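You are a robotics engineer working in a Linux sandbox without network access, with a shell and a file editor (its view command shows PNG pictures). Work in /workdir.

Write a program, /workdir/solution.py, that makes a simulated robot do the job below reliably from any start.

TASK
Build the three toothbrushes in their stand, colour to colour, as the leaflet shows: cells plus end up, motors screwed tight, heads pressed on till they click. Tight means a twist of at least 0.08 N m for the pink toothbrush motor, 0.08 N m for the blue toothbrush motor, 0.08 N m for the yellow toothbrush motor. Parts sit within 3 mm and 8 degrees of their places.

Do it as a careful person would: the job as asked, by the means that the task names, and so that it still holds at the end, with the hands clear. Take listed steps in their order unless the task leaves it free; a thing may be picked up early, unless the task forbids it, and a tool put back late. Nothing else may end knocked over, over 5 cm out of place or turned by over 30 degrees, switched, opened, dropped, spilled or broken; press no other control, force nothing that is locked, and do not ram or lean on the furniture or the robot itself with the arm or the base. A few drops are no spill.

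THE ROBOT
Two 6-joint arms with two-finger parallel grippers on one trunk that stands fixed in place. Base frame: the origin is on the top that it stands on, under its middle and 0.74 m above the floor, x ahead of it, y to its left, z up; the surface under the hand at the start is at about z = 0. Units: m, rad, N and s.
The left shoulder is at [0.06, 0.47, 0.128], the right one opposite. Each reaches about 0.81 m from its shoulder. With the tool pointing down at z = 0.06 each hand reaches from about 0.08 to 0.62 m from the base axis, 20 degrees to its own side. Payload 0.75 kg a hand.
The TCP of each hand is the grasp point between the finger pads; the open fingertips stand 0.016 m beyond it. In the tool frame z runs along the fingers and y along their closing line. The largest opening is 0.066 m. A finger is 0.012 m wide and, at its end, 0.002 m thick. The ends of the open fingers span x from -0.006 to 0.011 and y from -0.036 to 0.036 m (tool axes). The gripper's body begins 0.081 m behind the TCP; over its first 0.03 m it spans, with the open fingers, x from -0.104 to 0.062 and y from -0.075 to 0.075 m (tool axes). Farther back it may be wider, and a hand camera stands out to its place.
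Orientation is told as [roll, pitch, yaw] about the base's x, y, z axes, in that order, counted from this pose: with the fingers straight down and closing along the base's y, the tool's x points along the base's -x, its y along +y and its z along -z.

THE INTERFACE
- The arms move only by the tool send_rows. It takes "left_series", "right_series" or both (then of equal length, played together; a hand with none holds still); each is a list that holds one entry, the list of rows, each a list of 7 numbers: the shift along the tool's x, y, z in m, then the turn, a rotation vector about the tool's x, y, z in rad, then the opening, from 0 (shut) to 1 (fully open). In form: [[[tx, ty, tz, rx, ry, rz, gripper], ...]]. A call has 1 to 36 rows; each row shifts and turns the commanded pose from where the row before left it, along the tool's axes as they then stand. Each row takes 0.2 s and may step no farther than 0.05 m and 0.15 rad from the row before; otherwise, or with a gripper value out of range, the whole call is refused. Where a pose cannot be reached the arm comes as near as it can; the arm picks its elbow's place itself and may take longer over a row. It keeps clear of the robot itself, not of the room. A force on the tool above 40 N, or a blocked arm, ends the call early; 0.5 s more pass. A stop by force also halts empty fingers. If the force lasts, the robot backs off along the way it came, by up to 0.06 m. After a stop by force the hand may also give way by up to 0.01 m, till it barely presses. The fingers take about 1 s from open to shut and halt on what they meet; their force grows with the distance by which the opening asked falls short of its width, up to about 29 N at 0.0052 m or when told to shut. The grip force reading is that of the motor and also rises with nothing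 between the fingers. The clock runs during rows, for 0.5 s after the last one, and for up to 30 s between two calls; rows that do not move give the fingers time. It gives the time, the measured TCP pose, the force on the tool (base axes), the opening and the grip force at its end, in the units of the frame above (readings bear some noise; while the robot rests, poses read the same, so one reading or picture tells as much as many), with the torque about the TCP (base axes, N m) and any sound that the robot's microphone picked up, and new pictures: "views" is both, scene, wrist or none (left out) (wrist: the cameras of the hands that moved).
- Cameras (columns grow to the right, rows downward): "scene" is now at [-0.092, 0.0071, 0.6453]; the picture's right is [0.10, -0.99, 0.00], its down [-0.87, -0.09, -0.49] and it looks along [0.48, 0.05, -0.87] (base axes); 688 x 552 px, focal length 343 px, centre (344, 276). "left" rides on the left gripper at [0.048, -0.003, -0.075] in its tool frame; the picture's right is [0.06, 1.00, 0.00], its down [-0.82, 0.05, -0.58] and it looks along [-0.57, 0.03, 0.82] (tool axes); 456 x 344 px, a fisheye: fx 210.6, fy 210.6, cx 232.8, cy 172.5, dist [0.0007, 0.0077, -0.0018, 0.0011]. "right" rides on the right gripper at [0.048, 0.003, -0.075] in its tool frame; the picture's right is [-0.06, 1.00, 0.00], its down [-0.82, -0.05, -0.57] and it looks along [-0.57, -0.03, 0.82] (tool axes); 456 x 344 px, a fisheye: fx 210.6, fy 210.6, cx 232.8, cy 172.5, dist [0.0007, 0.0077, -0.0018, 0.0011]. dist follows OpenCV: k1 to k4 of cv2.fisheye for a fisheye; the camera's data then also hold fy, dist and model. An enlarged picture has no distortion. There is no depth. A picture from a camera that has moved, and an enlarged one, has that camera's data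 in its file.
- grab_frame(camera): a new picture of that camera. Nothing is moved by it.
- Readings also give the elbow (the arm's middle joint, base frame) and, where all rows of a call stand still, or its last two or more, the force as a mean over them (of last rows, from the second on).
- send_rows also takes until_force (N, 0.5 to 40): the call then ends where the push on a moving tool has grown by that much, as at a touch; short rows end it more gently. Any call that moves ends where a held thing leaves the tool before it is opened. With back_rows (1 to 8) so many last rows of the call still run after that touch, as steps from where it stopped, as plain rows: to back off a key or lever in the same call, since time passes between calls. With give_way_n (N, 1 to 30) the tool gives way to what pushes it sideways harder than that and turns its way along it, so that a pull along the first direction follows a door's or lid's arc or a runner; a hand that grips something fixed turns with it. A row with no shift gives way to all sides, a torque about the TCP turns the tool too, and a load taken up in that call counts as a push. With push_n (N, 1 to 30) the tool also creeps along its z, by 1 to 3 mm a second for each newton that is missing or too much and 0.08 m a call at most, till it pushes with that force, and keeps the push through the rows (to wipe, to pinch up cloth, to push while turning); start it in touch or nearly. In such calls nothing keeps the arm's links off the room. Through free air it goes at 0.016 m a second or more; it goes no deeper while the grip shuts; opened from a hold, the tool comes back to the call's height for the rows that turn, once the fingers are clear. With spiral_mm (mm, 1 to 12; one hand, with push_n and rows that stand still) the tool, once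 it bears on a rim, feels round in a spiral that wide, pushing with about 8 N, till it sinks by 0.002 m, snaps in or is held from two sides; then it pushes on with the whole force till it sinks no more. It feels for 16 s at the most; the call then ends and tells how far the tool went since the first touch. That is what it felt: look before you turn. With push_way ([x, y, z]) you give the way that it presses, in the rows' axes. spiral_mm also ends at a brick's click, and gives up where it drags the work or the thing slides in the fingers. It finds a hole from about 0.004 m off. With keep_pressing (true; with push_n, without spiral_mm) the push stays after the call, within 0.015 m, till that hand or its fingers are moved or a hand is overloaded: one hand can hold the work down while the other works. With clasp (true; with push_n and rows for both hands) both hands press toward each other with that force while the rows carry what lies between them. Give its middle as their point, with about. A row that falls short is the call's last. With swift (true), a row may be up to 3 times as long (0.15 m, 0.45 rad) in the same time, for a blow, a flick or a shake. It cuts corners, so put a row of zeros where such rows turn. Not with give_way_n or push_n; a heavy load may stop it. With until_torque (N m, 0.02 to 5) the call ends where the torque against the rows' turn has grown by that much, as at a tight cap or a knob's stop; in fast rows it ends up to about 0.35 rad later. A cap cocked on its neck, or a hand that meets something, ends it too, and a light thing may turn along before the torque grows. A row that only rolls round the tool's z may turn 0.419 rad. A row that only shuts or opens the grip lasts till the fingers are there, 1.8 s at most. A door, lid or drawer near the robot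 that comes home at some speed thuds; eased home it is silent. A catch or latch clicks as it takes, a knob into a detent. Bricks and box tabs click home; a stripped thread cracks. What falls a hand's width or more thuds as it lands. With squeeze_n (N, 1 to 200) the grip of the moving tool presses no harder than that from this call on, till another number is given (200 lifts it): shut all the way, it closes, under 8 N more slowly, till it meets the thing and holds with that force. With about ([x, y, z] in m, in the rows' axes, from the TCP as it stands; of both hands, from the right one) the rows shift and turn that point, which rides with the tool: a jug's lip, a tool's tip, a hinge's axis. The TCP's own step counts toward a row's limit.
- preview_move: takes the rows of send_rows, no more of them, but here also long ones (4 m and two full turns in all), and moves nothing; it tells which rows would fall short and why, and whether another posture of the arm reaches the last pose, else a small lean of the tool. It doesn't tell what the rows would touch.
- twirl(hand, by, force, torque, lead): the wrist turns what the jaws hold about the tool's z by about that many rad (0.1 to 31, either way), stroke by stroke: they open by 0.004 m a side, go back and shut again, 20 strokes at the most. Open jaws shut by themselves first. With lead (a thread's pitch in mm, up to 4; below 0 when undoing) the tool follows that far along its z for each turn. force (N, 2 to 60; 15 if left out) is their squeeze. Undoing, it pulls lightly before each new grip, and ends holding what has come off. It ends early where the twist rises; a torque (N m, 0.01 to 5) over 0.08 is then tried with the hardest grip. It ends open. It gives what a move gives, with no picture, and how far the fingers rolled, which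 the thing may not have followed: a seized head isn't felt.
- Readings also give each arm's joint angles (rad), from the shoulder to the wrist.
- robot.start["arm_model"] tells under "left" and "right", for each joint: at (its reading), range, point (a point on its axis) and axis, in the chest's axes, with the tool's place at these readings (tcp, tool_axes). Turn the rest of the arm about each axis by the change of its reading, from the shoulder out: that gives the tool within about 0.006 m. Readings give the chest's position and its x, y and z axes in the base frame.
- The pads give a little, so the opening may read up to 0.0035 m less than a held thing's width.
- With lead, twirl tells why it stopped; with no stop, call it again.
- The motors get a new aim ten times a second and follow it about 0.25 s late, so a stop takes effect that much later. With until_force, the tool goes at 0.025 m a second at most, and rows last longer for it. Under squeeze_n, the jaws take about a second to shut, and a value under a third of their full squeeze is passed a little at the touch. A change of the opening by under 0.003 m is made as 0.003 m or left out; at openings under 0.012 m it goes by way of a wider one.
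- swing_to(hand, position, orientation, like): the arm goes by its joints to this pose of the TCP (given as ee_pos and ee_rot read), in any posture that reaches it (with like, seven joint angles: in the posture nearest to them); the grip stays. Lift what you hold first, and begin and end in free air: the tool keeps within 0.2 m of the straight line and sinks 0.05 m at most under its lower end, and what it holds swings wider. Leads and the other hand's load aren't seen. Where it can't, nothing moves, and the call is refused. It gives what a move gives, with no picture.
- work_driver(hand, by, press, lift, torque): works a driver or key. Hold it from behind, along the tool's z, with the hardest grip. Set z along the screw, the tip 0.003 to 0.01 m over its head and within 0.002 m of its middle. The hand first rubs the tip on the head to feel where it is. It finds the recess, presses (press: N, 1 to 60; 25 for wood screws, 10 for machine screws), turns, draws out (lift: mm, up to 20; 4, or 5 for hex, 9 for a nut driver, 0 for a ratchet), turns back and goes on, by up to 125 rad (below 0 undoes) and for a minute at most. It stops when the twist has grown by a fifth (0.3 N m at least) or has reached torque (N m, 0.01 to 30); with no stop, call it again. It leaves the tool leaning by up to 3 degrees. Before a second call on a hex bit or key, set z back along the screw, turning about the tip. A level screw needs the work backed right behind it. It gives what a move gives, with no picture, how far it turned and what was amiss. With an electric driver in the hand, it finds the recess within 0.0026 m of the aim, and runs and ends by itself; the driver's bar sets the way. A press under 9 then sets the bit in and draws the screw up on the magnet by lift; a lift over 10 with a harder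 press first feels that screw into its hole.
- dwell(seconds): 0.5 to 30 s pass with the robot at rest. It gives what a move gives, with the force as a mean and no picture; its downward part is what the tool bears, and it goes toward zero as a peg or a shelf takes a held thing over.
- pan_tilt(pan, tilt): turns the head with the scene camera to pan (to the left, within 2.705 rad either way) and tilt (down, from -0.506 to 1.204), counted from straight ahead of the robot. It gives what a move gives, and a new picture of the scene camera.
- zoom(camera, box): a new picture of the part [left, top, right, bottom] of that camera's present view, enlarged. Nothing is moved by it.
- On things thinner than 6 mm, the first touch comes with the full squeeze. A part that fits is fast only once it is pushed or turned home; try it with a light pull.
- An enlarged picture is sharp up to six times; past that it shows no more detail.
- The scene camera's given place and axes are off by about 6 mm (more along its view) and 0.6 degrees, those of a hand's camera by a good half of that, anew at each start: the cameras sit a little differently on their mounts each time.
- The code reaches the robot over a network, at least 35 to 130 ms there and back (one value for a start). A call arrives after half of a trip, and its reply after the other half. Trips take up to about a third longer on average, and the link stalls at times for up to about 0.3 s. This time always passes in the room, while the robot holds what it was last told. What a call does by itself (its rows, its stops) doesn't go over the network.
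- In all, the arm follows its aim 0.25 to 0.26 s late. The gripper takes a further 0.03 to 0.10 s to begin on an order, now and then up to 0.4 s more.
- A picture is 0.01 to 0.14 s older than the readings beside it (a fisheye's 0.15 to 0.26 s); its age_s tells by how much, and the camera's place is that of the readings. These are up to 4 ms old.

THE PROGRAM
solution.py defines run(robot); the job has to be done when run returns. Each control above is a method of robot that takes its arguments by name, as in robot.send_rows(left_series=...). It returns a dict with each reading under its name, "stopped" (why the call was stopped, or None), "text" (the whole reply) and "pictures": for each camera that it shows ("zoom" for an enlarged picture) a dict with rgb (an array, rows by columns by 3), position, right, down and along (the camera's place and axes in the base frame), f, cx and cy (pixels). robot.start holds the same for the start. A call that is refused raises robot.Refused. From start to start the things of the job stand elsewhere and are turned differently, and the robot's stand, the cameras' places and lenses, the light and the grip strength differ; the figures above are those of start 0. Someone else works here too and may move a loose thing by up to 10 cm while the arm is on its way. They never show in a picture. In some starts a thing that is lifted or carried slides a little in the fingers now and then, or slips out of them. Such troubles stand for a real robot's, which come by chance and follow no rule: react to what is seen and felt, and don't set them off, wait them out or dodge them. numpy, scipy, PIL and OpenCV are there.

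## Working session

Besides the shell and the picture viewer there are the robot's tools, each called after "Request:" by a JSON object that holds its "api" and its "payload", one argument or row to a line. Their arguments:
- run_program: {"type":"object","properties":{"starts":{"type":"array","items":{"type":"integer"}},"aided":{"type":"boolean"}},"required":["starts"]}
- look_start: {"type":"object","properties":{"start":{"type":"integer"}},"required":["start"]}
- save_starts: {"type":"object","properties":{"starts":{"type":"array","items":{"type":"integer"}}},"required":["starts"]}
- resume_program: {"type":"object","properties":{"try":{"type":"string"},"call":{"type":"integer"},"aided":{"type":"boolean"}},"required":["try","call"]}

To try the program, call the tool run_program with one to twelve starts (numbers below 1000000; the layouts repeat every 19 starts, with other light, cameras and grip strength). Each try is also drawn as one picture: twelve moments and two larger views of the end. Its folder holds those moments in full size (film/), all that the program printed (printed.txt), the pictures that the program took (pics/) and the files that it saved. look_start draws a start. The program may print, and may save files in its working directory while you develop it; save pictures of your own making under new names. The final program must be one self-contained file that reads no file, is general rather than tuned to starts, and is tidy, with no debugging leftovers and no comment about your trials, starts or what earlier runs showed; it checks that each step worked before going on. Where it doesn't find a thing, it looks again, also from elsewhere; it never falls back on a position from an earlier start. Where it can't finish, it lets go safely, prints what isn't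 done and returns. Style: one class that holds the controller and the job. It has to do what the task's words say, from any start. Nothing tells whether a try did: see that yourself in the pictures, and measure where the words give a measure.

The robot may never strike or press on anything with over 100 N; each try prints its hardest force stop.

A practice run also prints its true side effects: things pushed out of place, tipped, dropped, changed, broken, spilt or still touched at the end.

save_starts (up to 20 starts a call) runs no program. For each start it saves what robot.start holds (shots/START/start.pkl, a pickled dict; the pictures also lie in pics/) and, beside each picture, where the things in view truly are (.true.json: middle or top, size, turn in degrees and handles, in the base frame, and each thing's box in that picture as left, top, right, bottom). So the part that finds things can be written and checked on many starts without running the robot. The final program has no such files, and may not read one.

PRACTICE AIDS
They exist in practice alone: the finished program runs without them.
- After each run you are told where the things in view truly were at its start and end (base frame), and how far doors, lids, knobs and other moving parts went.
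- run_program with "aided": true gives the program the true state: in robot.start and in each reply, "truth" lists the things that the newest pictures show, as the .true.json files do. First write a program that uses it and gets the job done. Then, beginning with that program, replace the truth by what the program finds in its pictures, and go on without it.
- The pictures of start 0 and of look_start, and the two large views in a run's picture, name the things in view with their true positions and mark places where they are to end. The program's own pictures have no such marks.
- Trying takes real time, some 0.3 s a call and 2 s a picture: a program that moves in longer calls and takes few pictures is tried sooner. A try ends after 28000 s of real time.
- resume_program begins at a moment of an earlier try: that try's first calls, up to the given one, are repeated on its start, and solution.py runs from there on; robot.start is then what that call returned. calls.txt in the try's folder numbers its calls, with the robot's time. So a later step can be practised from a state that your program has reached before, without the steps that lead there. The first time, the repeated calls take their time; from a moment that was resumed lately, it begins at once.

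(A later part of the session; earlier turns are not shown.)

View /workdir/v/m0.png

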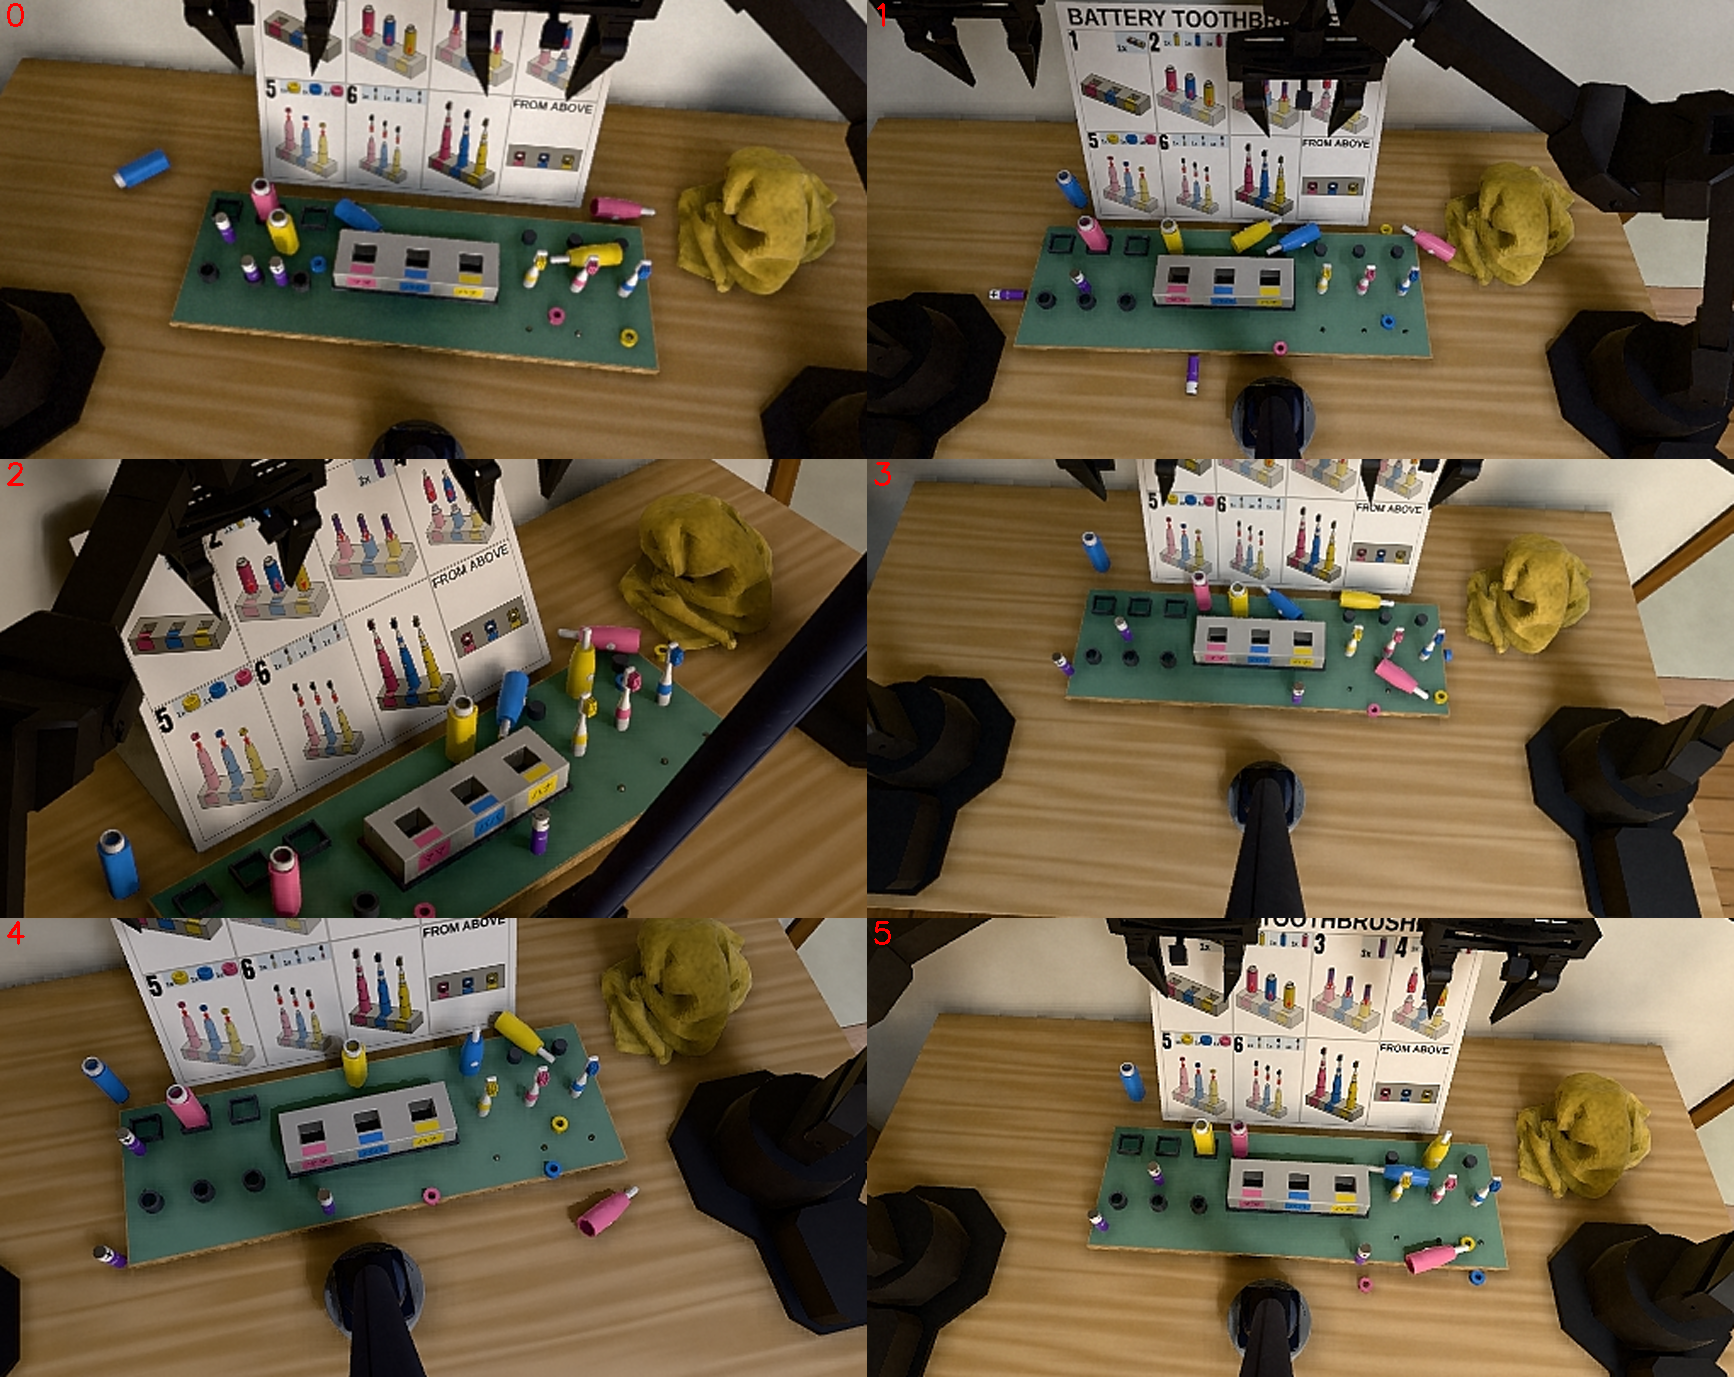

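View /workdir/v/m1.png

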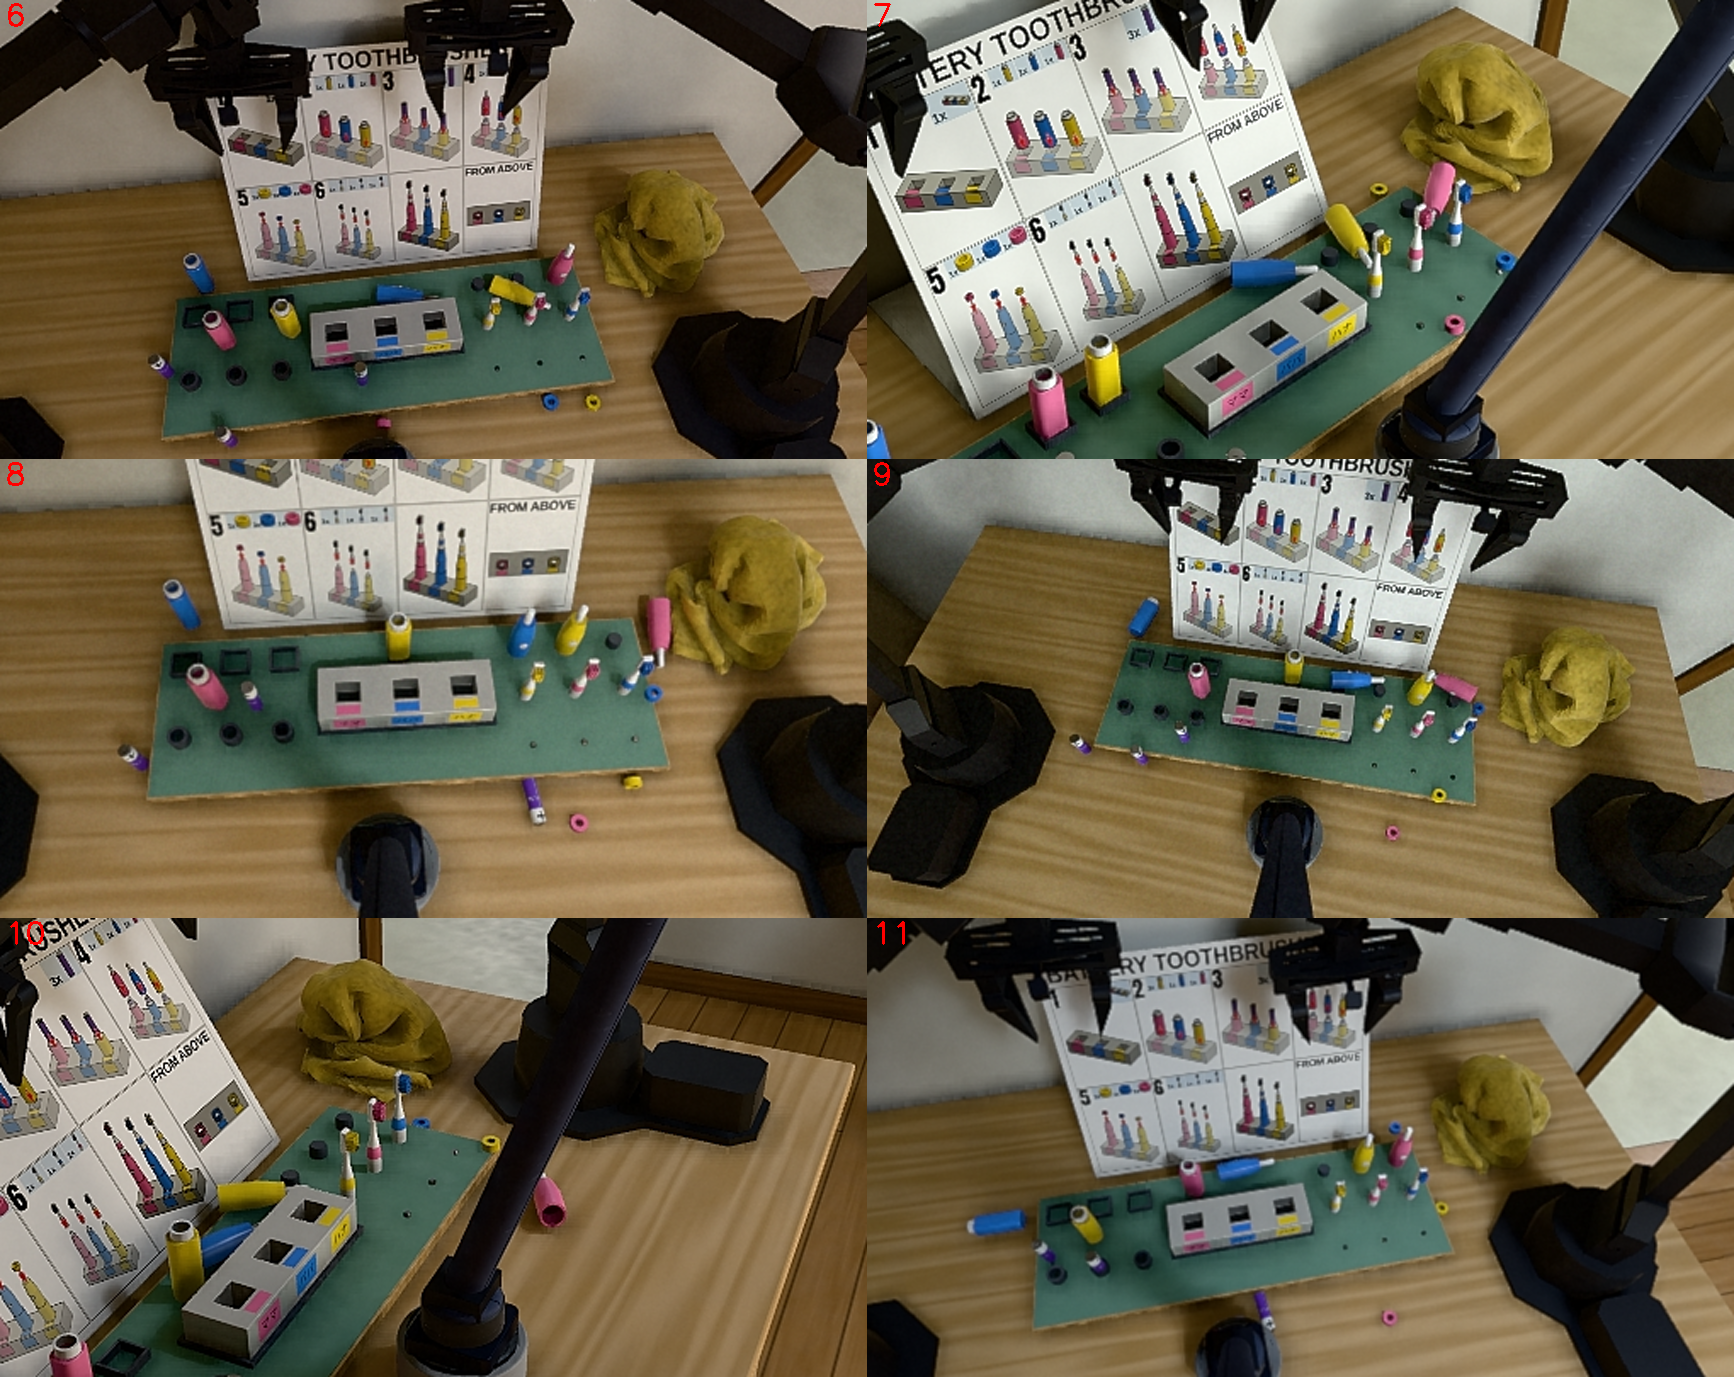

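View /workdir/v/m2.png

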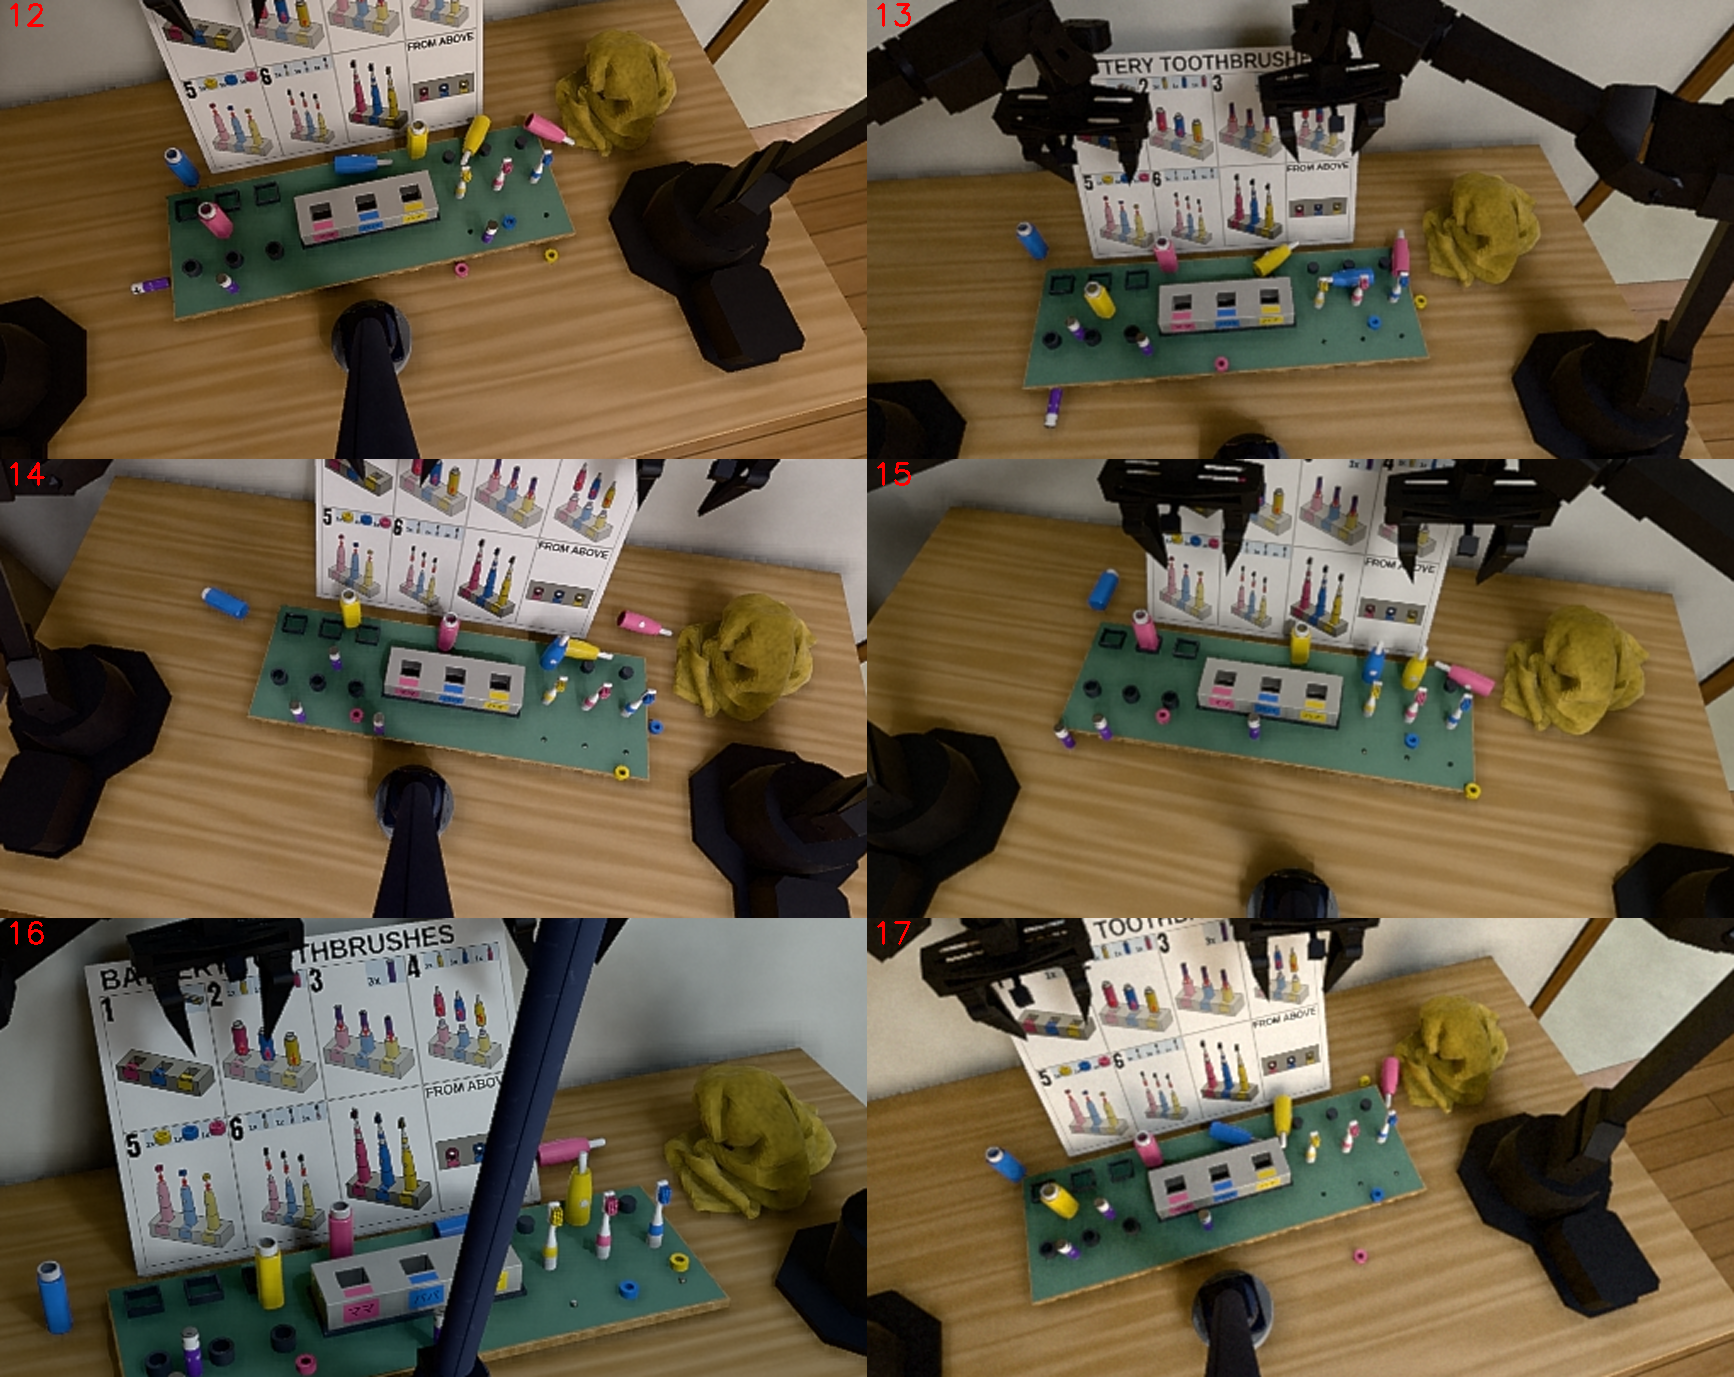

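Request:
{"api": "look_start", "payload": {
  "start": 15
}}

```text
t: 0.0
left_ee_pos: [0.3139, 0.1619, 0.2362]
left_ee_rot: [0.012, 0.011, -0.005]
left_contact_force: [-0.2, -0.6, -0.2]
left_ft_torque: [-0.01, -0.03, -0.03]
left_opening: 0.0659
left_gripper_force: 0.1
left_joint angles: [0.881, 0.148, 0.0, 1.356, 0.0, 1.653, 0.876]
left_elbow: [0.1261, 0.3901, 0.4161]
right_ee_pos: [0.3353, -0.1082, 0.2353]
right_ee_rot: [-0.012, 0.012, 0.005]
right_contact_force: [-0.3, 1.5, 0.4]
right_ft_torque: [-0.03, 0.0, 0.02]
right_opening: 0.0659
right_gripper_force: 0.1
right_joint angles: [0.92, 0.361, 0.0, 1.051, 0.003, 1.747, 0.913]
right_elbow: [0.1578, -0.3412, 0.388]
chest position: [-0.0, 0.0, 0.1281]
chest axes: [[1.0, -0.0002, 0.0], [0.0002, 1.0, 0.0], [0.0, 0.0, 1.0]]
head pan, tilt: [0.168, 1.051]
pictures: runs/002_start15/pics/000_scene.png, runs/002_start15/pics/000_right.png, runs/002_start15/pics/000_left.png
```

```bash
cd /workdir; python3 - <<'E'
import pickle, numpy as np
np.set_printoptions(precision=3,suppress=True)
for s in range(19):
    d=pickle.load(open(f'shots/{s}/start.pkl','rb'))
    p=d['pictures']['scene']
    print(s,p['position'],p['along'],p['f'],p['rgb'].shape,d['head pan, tilt'],d['chest position'],d['left_ee_pos'],d['right_ee_pos'], d['pictures']['left']['f'], d['pictures']['right']['f'], d['arm_model']['left']['point'][0])
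E
cat > solution.py <<'E'
import numpy as np
def run(robot):
    r=robot.send_rows(left_series=[[[0.02,0.04,0,0,0,0,1]]*5], right_series=[[[0.02,-0.04,0,0,0,0,1]]*6], views='both')
    print(r['text'])
    for box in [(255,85,375,180),(365,85,485,180),(255,165,375,260),(355,165,475,260),(210,215,330,311),(295,240,415,336),(400,240,520,336)]:
        r=robot.zoom(camera='scene',box=list(box))
        print(r['text'])
        print({k:(v if k!='rgb' else v.shape) for k,v in r['pictures']['zoom'].items()})
E
```

```text
0 [-0.092  0.007  0.645] [ 0.483  0.05  -0.874] 343.3 (552, 688, 3) [0.103, 1.063] [0.0001, 0.0001, 0.1279] [0.3128, 0.1645, 0.2668] [0.2835, -0.0573, 0.2839] 210.6 210.6 [0.06, 0.47, -0.048]
1 [-0.091  0.002  0.646] [ 0.489  0.015 -0.872] 283.3 (552, 688, 3) [0.031, 1.059] [0.0, -0.0, 0.128] [0.3236, 0.3109, 0.2638] [0.2874, -0.0227, 0.2351] 210.6 210.6 [0.06, 0.47, -0.048]Traceback (most recent call last):
  File "<stdin>", line 6, in <module>
KeyError: 'head pan, tilt'
```

Request:
{"api": "run_program", "payload": {
  "starts": [0],
  "aided": true
}}

```text
start 0: the program crashed; ended at 0 s after 1 calls; force stops 0; side effects: none; picture: runs/003_start0/film.png
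truly, at the start (base frame, m): pink toothbrush handle middle [0.291, 0.211, 0.049], turned -90.0 degrees; toothbrush dry cell middle [0.203, 0.179, 0.039], turned 28.0 degrees; pink name ring middle [0.189, -0.146, 0.018], turned -47.0 degrees; blue toothbrush handle middle [0.348, 0.401, 0.012], turned -138.0 degrees; toothbrush dry cell middle [0.201, 0.211, 0.039], turned -90.0 degrees; blue name ring middle [0.227, 0.139, 0.018], turned 57.0 degrees; yellow toothbrush handle middle [0.25, 0.182, 0.049], turned -102.0 degrees; toothbrush dry cell middle [0.254, 0.255, 0.039], turned 134.0 degrees; yellow name ring middle [0.171, -0.227, 0.018], turned -90.0 degrees; pink toothbrush motor middle [0.351, -0.24, 0.012], turned 32.0 degrees; pink bristled brush head middle [0.229, -0.171, 0.052], turned -90.0 degrees; blue toothbrush motor middle [0.285, 0.088, 0.026], turned 148.0 degrees; blue bristled brush head middle [0.229, -0.227, 0.052], turned -90.0 degrees; yellow toothbrush motor middle [0.267, -0.18, 0.026], turned -168.0 degrees; yellow bristled brush head middle [0.229, -0.115, 0.052], turned -90.0 degrees; toothbrush leaflet middle [0.448, 0.025, 0.133], turned -90.0 degrees
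truly, at the end (base frame, m): pink toothbrush handle middle [0.291, 0.211, 0.049], turned -90.0 degrees; toothbrush dry cell middle [0.203, 0.179, 0.039], turned 28.0 degrees; pink name ring middle [0.189, -0.146, 0.018], turned -47.0 degrees; blue toothbrush handle middle [0.348, 0.401, 0.012], turned -138.0 degrees; toothbrush dry cell middle [0.201, 0.211, 0.039], turned -90.0 degrees; blue name ring middle [0.227, 0.139, 0.018], turned 57.0 degrees; yellow toothbrush handle middle [0.25, 0.182, 0.049], turned -102.0 degrees; toothbrush dry cell middle [0.254, 0.255, 0.039], turned 134.0 degrees; yellow name ring middle [0.171, -0.227, 0.018], turned -90.0 degrees; pink toothbrush motor middle [0.351, -0.24, 0.012], turned 32.0 degrees; pink bristled brush head middle [0.229, -0.171, 0.052], turned -90.0 degrees; blue toothbrush motor middle [0.285, 0.088, 0.026], turned 148.0 degrees; blue bristled brush head middle [0.229, -0.227, 0.052], turned -90.0 degrees; yellow toothbrush motor middle [0.267, -0.18, 0.026], turned -168.0 degrees; yellow bristled brush head middle [0.229, -0.115, 0.052], turned -90.0 degrees; toothbrush leaflet middle [0.448, 0.025, 0.133], turned -90.0 degrees
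Traceback (most recent call last):
  File "solution.py", line 3, in run
    r=robot.send_rows(left_series=[[[0.02,0.04,0,0,0,0,1]]*5], right_series=[[[0.02,-0.04,0,0,0,0,1]]*6], views='both')
Refused: give rows for one hand, or as many for the one as for the other
```

```bash
cd /workdir; python3 - <<'E'
import pickle, numpy as np
np.set_printoptions(precision=3,suppress=True)
for s in range(19):
    d=pickle.load(open(f'shots/{s}/start.pkl','rb'))
    p=d['pictures']['scene']
    print(s,p['position'],p['along'],p['f'],p['rgb'].shape,d.get('head pan, tilt'),d['chest position'],d['left_ee_pos'],d['right_ee_pos'], d['pictures']['left']['f'], d['pictures']['right']['f'], d['arm_model']['left']['point'][0], list(d['pictures']))
d=pickle.load(open(f'shots/2/start.pkl','rb'))
print(d['text'])
E
sed -i 's/\]\]\*5\]/]]*6]/' solution.py
```

```text
0 [-0.092  0.007  0.645] [ 0.483  0.05  -0.874] 343.3 (552, 688, 3) [0.103, 1.063] [0.0001, 0.0001, 0.1279] [0.3128, 0.1645, 0.2668] [0.2835, -0.0573, 0.2839] 210.6 210.6 [0.06, 0.47, -0.048] ['scene', 'right', 'left']
1 [-0.091  0.002  0.646] [ 0.489  0.015 -0.872] 283.3 (552, 688, 3) [0.031, 1.059] [0.0, -0.0, 0.128] [0.3236, 0.3109, 0.2638] [0.2874, -0.0227, 0.2351] 210.6 210.6 [0.06, 0.47, -0.048] ['scene', 'right', 'left']
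2 [-0.384  0.474  0.917] [ 0.554 -0.419 -0.72 ] 758.3 (552, 688, 3) None [-0.0, -0.0001, 0.1281] [0.3428, 0.0799, 0.2354] [0.3072, -0.1726, 0.236] 210.6 210.6 [0.06, 0.47, -0.048] ['scene', 'right', 'left']
3 [-0.101  0.002  0.637] [ 0.369  0.015 -0.929] 270.8 (552, 688, 3) [0.04, 1.192] [-0.0001, -0.0, 0.1281] [0.3086, 0.1709, 0.2361] [0.3228, -0.1413, 0.2362] 210.6 210.6 [0.06, 0.47, -0.048] ['scene', 'right', 'left']
4 [-0.103 -0.013  0.637] [ 0.354 -0.079 -0.932] 352.4 (552, 688, 3) [-0.218, 1.201] [0.0001, -0.0, 0.128] [0.3368, 0.1039, 0.2352] [0.3521, -0.2234, 0.2367] 210.6 210.6 [0.06, 0.47, -0.048] ['scene', 'right', 'left']
5 [-0.094  0.004  0.643] [ 0.453  0.026 -0.891] 284.8 (552, 688, 3) [0.058, 1.1] [-0.0, -0.0, 0.128] [0.3362, 0.1068, 0.2358] [0.2982, -0.1897, 0.2628] 210.6 210.6 [0.06, 0.47, -0.048] ['scene', 'right', 'left']
6 [-0.089 -0.01   0.649] [ 0.523 -0.071 -0.85 ] 307.8 (552, 688, 3) [-0.136, 1.016] [-0.0001, -0.0001, 0.128] [0.3381, 0.1005, 0.2358] [0.3231, -0.1426, 0.274] 210.6 210.6 [0.06, 0.47, -0.048] ['scene', 'right', 'left']
7 [-0.406  0.567  0.851] [ 0.543 -0.506 -0.67 ] 758.3 (552, 688, 3) None [0.0001, 0.0, 0.1281] [0.3812, 0.2736, 0.2367] [0.3456, -0.0699, 0.2353] 210.6 210.6 [0.06, 0.47, -0.048] ['scene', 'right', 'left']
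8 [-0.098 -0.004  0.64 ] [ 0.406 -0.023 -0.914] 355.8 (552, 688, 3) [-0.056, 1.152] [-0.0, -0.0001, 0.128] [0.3466, 0.0656, 0.2351] [0.287, -0.2059, 0.2946] 210.6 210.6 [0.06, 0.47, -0.048] ['scene', 'right', 'left']
9 [-0.098  0.011  0.64 ] [ 0.412  0.074 -0.908] 264.2 (552, 688, 3) [0.178, 1.14] [-0.0001, 0.0, 0.1279] [0.3133, 0.1619, 0.2364] [0.3226, -0.1432, 0.2357] 210.6 210.6 [0.06, 0.47, -0.048] ['scene', 'right', 'left']
10 [-0.269  0.686  0.705] [ 0.348 -0.751 -0.561] 758.3 (552, 688, 3) None [0.0001, -0.0002, 0.1279] [0.3393, 0.0953, 0.2356] [0.3064, -0.1752, 0.2802] 210.6 210.6 [0.06, 0.47, -0.048] ['scene', 'right', 'left']
11 [-0.091 -0.013  0.647] [ 0.494 -0.092 -0.865] 291.7 (552, 688, 3) [-0.185, 1.045] [-0.0, -0.0001, 0.1283] [0.3323, 0.1181, 0.268] [0.3075, -0.1736, 0.2364] 210.6 210.6 [0.06, 0.47, -0.048] ['scene', 'right', 'left']
12 [-0.103 -0.013  0.637] [ 0.354 -0.079 -0.932] 281.0 (552, 688, 3) [-0.218, 1.201] [-0.0002, -0.0001, 0.1279] [0.3421, 0.0837, 0.2352] [0.3168, -0.2733, 0.3237] 210.6 210.6 [0.06, 0.47, -0.048] ['scene', 'right', 'left']
13 [-0.086 -0.006  0.651] [ 0.551 -0.044 -0.833] 283.6 (552, 688, 3) [-0.079, 0.986] [-0.0, -0.0001, 0.1281] [0.3139, 0.1611, 0.2364] [0.3332, -0.1153, 0.2355] 210.6 210.6 [0.06, 0.47, -0.048] ['scene', 'right', 'left']
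14 [-0.103  0.009  0.637] [ 0.357  0.059 -0.932] 279.0 (552, 688, 3) [0.164, 1.201] [-0.0, 0.0001, 0.1279] [0.3416, 0.0874, 0.2356] [0.346, -0.2331, 0.2367] 210.6 210.6 [0.06, 0.47, -0.048] ['scene', 'right', 'left']
15 [-0.092  0.011  0.646] [ 0.491  0.083 -0.867] 310.0 (552, 688, 3) [0.168, 1.051] [-0.0, 0.0, 0.1281] [0.3139, 0.1619, 0.2362] [0.3353, -0.1082, 0.2353] 210.6 210.6 [0.06, 0.47, -0.048] ['scene', 'right', 'left']
16 [-0.687  0.26   0.815] [ 0.777 -0.24  -0.582] 758.3 (552, 688, 3) None [-0.0001, 0.0, 0.1282] [0.337, 0.1028, 0.2355] [0.3446, -0.2356, 0.2621] 210.6 210.6 [0.06, 0.47, -0.048] ['scene', 'right', 'left']
17 [-0.099 -0.018  0.641] [ 0.411 -0.121 -0.903] 274.6 (552, 688, 3) [-0.286, 1.127] [0.0002, -0.0002, 0.1279] [0.334, 0.1132, 0.2356] [0.3052, -0.1772, 0.2367] 210.6 210.6 [0.06, 0.47, -0.048] ['scene', 'right', 'left']
18 [-0.374  0.527  0.711] [ 0.54  -0.581 -0.609] 751.3 (552, 688, 3) None [0.0001, -0.0, 0.128] [0.344, 0.0768, 0.2351] [0.3315, -0.254, 0.2369] 210.6 210.6 [0.06, 0.47, -0.048] ['scene', 'right', 'left']
t: 0.0
left_ee_pos: [0.3428, 0.0799, 0.2354]
left_ee_rot: [0.012, 0.01, -0.005]
left_contact_force: [0.0, 0.7, -0.2]
left_ft_torque: [-0.02, 0.01, 0.0]
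left_opening: 0.0661
left_gripper_force: 0.0
left_joint angles: [0.942, 0.489, 0.0, 0.846, 0.002, 1.824, 0.937]
left_elbow: [0.1739, 0.314, 0.3649]
right_ee_pos: [0.3072, -0.1726, 0.236]
right_ee_rot: [-0.012, 0.01, 0.005]
right_contact_force: [0.7, 0.3, 0.3]
right_ft_torque: [-0.01, -0.01, -0.01]
right_opening: 0.0661
right_gripper_force: 0.1
right_joint angles: [0.876, 0.105, 0.0, 1.414, 0.0, 1.641, 0.871]
right_elbow: [0.118, -0.3998, 0.4201]
chest position: [-0.0, -0.0001, 0.1281]
chest axes: [[1.0, -0.0002, 0.0], [0.0002, 1.0, 0.0], [0.0, 0.0, 1.0]]
```

Request:
{"api": "run_program", "payload": {
  "starts": [0],
  "aided": true
}}

```text
start 0: the program ran to its end; ended at 3 s after 8 calls; force stops 0; side effects: none; picture: runs/004_start0/film.png
truly, at the start (base frame, m): pink toothbrush handle middle [0.291, 0.211, 0.049], turned -90.0 degrees; toothbrush dry cell middle [0.203, 0.179, 0.039], turned 28.0 degrees; pink name ring middle [0.189, -0.146, 0.018], turned -47.0 degrees; blue toothbrush handle middle [0.348, 0.401, 0.012], turned -138.0 degrees; toothbrush dry cell middle [0.201, 0.211, 0.039], turned -90.0 degrees; blue name ring middle [0.227, 0.139, 0.018], turned 57.0 degrees; yellow toothbrush handle middle [0.25, 0.182, 0.049], turned -102.0 degrees; toothbrush dry cell middle [0.254, 0.255, 0.039], turned 134.0 degrees; yellow name ring middle [0.171, -0.227, 0.018], turned -90.0 degrees; pink toothbrush motor middle [0.351, -0.24, 0.012], turned 32.0 degrees; pink bristled brush head middle [0.229, -0.171, 0.052], turned -90.0 degrees; blue toothbrush motor middle [0.285, 0.088, 0.026], turned 148.0 degrees; blue bristled brush head middle [0.229, -0.227, 0.052], turned -90.0 degrees; yellow toothbrush motor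 middle [0.267, -0.18, 0.026], turned -168.0 degrees; yellow bristled brush head middle [0.229, -0.115, 0.052], turned -90.0 degrees; toothbrush leaflet middle [0.448, 0.025, 0.133], turned -90.0 degrees
truly, at the end (base frame, m): pink toothbrush handle middle [0.291, 0.211, 0.049], turned -90.0 degrees; toothbrush dry cell middle [0.203, 0.179, 0.039], turned 28.0 degrees; pink name ring middle [0.189, -0.146, 0.018], turned -47.0 degrees; blue toothbrush handle middle [0.348, 0.401, 0.012], turned -138.0 degrees; toothbrush dry cell middle [0.201, 0.211, 0.039], turned -90.0 degrees; blue name ring middle [0.227, 0.139, 0.018], turned 57.0 degrees; yellow toothbrush handle middle [0.25, 0.182, 0.049], turned -102.0 degrees; toothbrush dry cell middle [0.254, 0.255, 0.039], turned 134.0 degrees; yellow name ring middle [0.171, -0.227, 0.018], turned -90.0 degrees; pink toothbrush motor middle [0.351, -0.24, 0.012], turned 32.0 degrees; pink bristled brush head middle [0.229, -0.171, 0.052], turned -90.0 degrees; blue toothbrush motor middle [0.285, 0.088, 0.026], turned 148.0 degrees; blue bristled brush head middle [0.229, -0.227, 0.052], turned -90.0 degrees; yellow toothbrush motor middle [0.267, -0.18, 0.026], turned -168.0 degrees; yellow bristled brush head middle [0.229, -0.115, 0.052], turned -90.0 degrees; small yellow t-shirt middle [0.349, -0.401, 0.032], its own corners (two of the hem, then the upper outer ends) [[0.27, -0.405, 0.001], [0.342, -0.397, 0.001], [0.398, -0.499, 0.001], [0.294, -0.324, 0.001]], the middle of its top edge [0.433, -0.423, 0.005], 20% lying open
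les: [1.028, -0.487, 0.0, 1.833, 0.002, 1.799, 1.025]
right_elbow: [0.0151, -0.545, 0.421]
left joints allow a turn about the tool's z of: [3.491, -2.618]
right joints allow a turn about the tool's z of: [1.92, -4.014]
chest position: [0.0001, 0.0001, 0.1279]
chest axes: [[1.0, 0.0, 0.0], [0.0, 1.0, 0.0], [0.0, 0.0, 1.0]]
head pan, tilt: [0.103, 1.063]
5.73 times; it has an f, cx and cy of its own
{'position': array([-0.092 ,  0.0071,  0.6453]), 'right': array([ 0.1036, -0.9946,  0.    ]), 'down': array([-0.8692, -0.0905, -0.486 ]), 'along': array([ 0.4834,  0.0503, -0.8739]), 'f': 1968.2, 'cx': 510.3, 'cy': 1098.7, 'age_s': 0.032, 'rgb': (552, 688, 3)}
5.73 times; it has an f, cx and cy of its own
{'position': array([-0.092 ,  0.0071,  0.6453]), 'right': array([ 0.1036, -0.9946,  0.    ]), 'down': array([-0.8692, -0.0905, -0.4861]), 'along': array([ 0.4834,  0.0503, -0.8739]), 'f': 1968.2, 'cx': -120.4, 'cy': 1098.7, 'age_s': 0.048, 'rgb': (552, 688, 3)}
5.73 times; it has an f, cx and cy of its own
{'position': array([-0.092 ,  0.0071,  0.6453]), 'right': array([ 0.1036, -0.9946,  0.    ]), 'down': array([-0.8692, -0.0905, -0.4861]), 'along': array([ 0.4834,  0.0503, -0.8739]), 'f': 1968.2, 'cx': 510.3, 'cy': 640.1, 'age_s': 0.03, 'rgb': (552, 688, 3)}
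5.73 times; it has an f, cx and cy of its own
{'position': array([-0.092 ,  0.0071,  0.6453]), 'right': array([ 0.1036, -0.9946,  0.    ]), 'down': array([-0.8692, -0.0905, -0.4861]), 'along': array([ 0.4834,  0.0503, -0.8739]), 'f': 1968.2, 'cx': -63.1, 'cy': 640.1, 'age_s': 0.023, 'rgb': (552, 688, 3)}
5.73 times; it has an f, cx and cy of its own
{'position': array([-0.092 ,  0.0071,  0.6453]), 'right': array([ 0.1036, -0.9946,  0.    ]), 'down': array([-0.8692, -0.0905, -0.4861]), 'along': array([ 0.4834,  0.0503, -0.8739]), 'f': 1968.2, 'cx': 768.3, 'cy': 350.5, 'age_s': 0.039, 'rgb': (552, 688, 3)}
5.73 times; it has an f, cx and cy of its own
{'position': array([-0.092 ,  0.0071,  0.6453]), 'right': array([ 0.1036, -0.9946,  0.    ]), 'down': array([-0.8692, -0.0905, -0.4861]), 'along': array([ 0.4834,  0.0503, -0.8739]), 'f': 1968.2, 'cx': 280.9, 'cy': 207.2, 'age_s': 0.031, 'rgb': (552, 688, 3)}
5.73 times; it has an f, cx and cy of its own
{'position': array([-0.092 ,  0.0071,  0.6453]), 'right': array([ 0.1036, -0.9946,  0.    ]), 'down': array([-0.8692, -0.0905, -0.4861]), 'along': array([ 0.4834,  0.0503, -0.8739]), 'f': 1968.2, 'cx': -321.1, 'cy': 207.2, 'age_s': 0.047, 'rgb': (552, 688, 3)}
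```

```bash
cd /workdir; ls -R runs/004_start0; cat runs/004_start0/calls.txt; cd runs/004_start0/pics; python3 - <<'E'
import cv2,glob,numpy as np
f=sorted(glob.glob('*zoom*.png'))
print(f)
im=[cv2.imread(x) for x in f]
cv2.imwrite('/workdir/v/a.png',np.vstack([np.hstack(im[0:2]),np.hstack(im[2:4])]))
cv2.imwrite('/workdir/v/b.png',np.hstack(im[4:7]))
E
```

```text
runs/004_start0:
calls.txt
film
film.png
pics
printed.txt
solution.py

runs/004_start0/film:
00_0s.png
01_0s.png
02_0s.png
03_2s.png
04_2s.png
05_2s.png
06_2s.png
07_2s.png
08_2s.png
09_3s.png
10_3s.png
11_3s.png

runs/004_start0/pics:
000_left.json
000_left.png
000_right.json
000_right.png
000_scene.json
000_scene.png
001_left.json
001_left.png
001_right.json
001_right.png
001_scene.json
001_scene.png
002_zoom.json
002_zoom.png
003_zoom.json
003_zoom.png
004_zoom.json
004_zoom.png
005_zoom.json
005_zoom.png
006_zoom.json
006_zoom.png
007_zoom.json
007_zoom.png
008_zoom.json
008_zoom.png
1 1.8 s send_rows
2 2.0 s zoom
3 2.1 s zoom
4 2.3 s zoom
5 2.4 s zoom
6 2.6 s zoom
7 2.8 s zoom
8 2.9 s zoom
['002_zoom.png', '003_zoom.png', '004_zoom.png', '005_zoom.png', '006_zoom.png', '007_zoom.png', '008_zoom.png']
```

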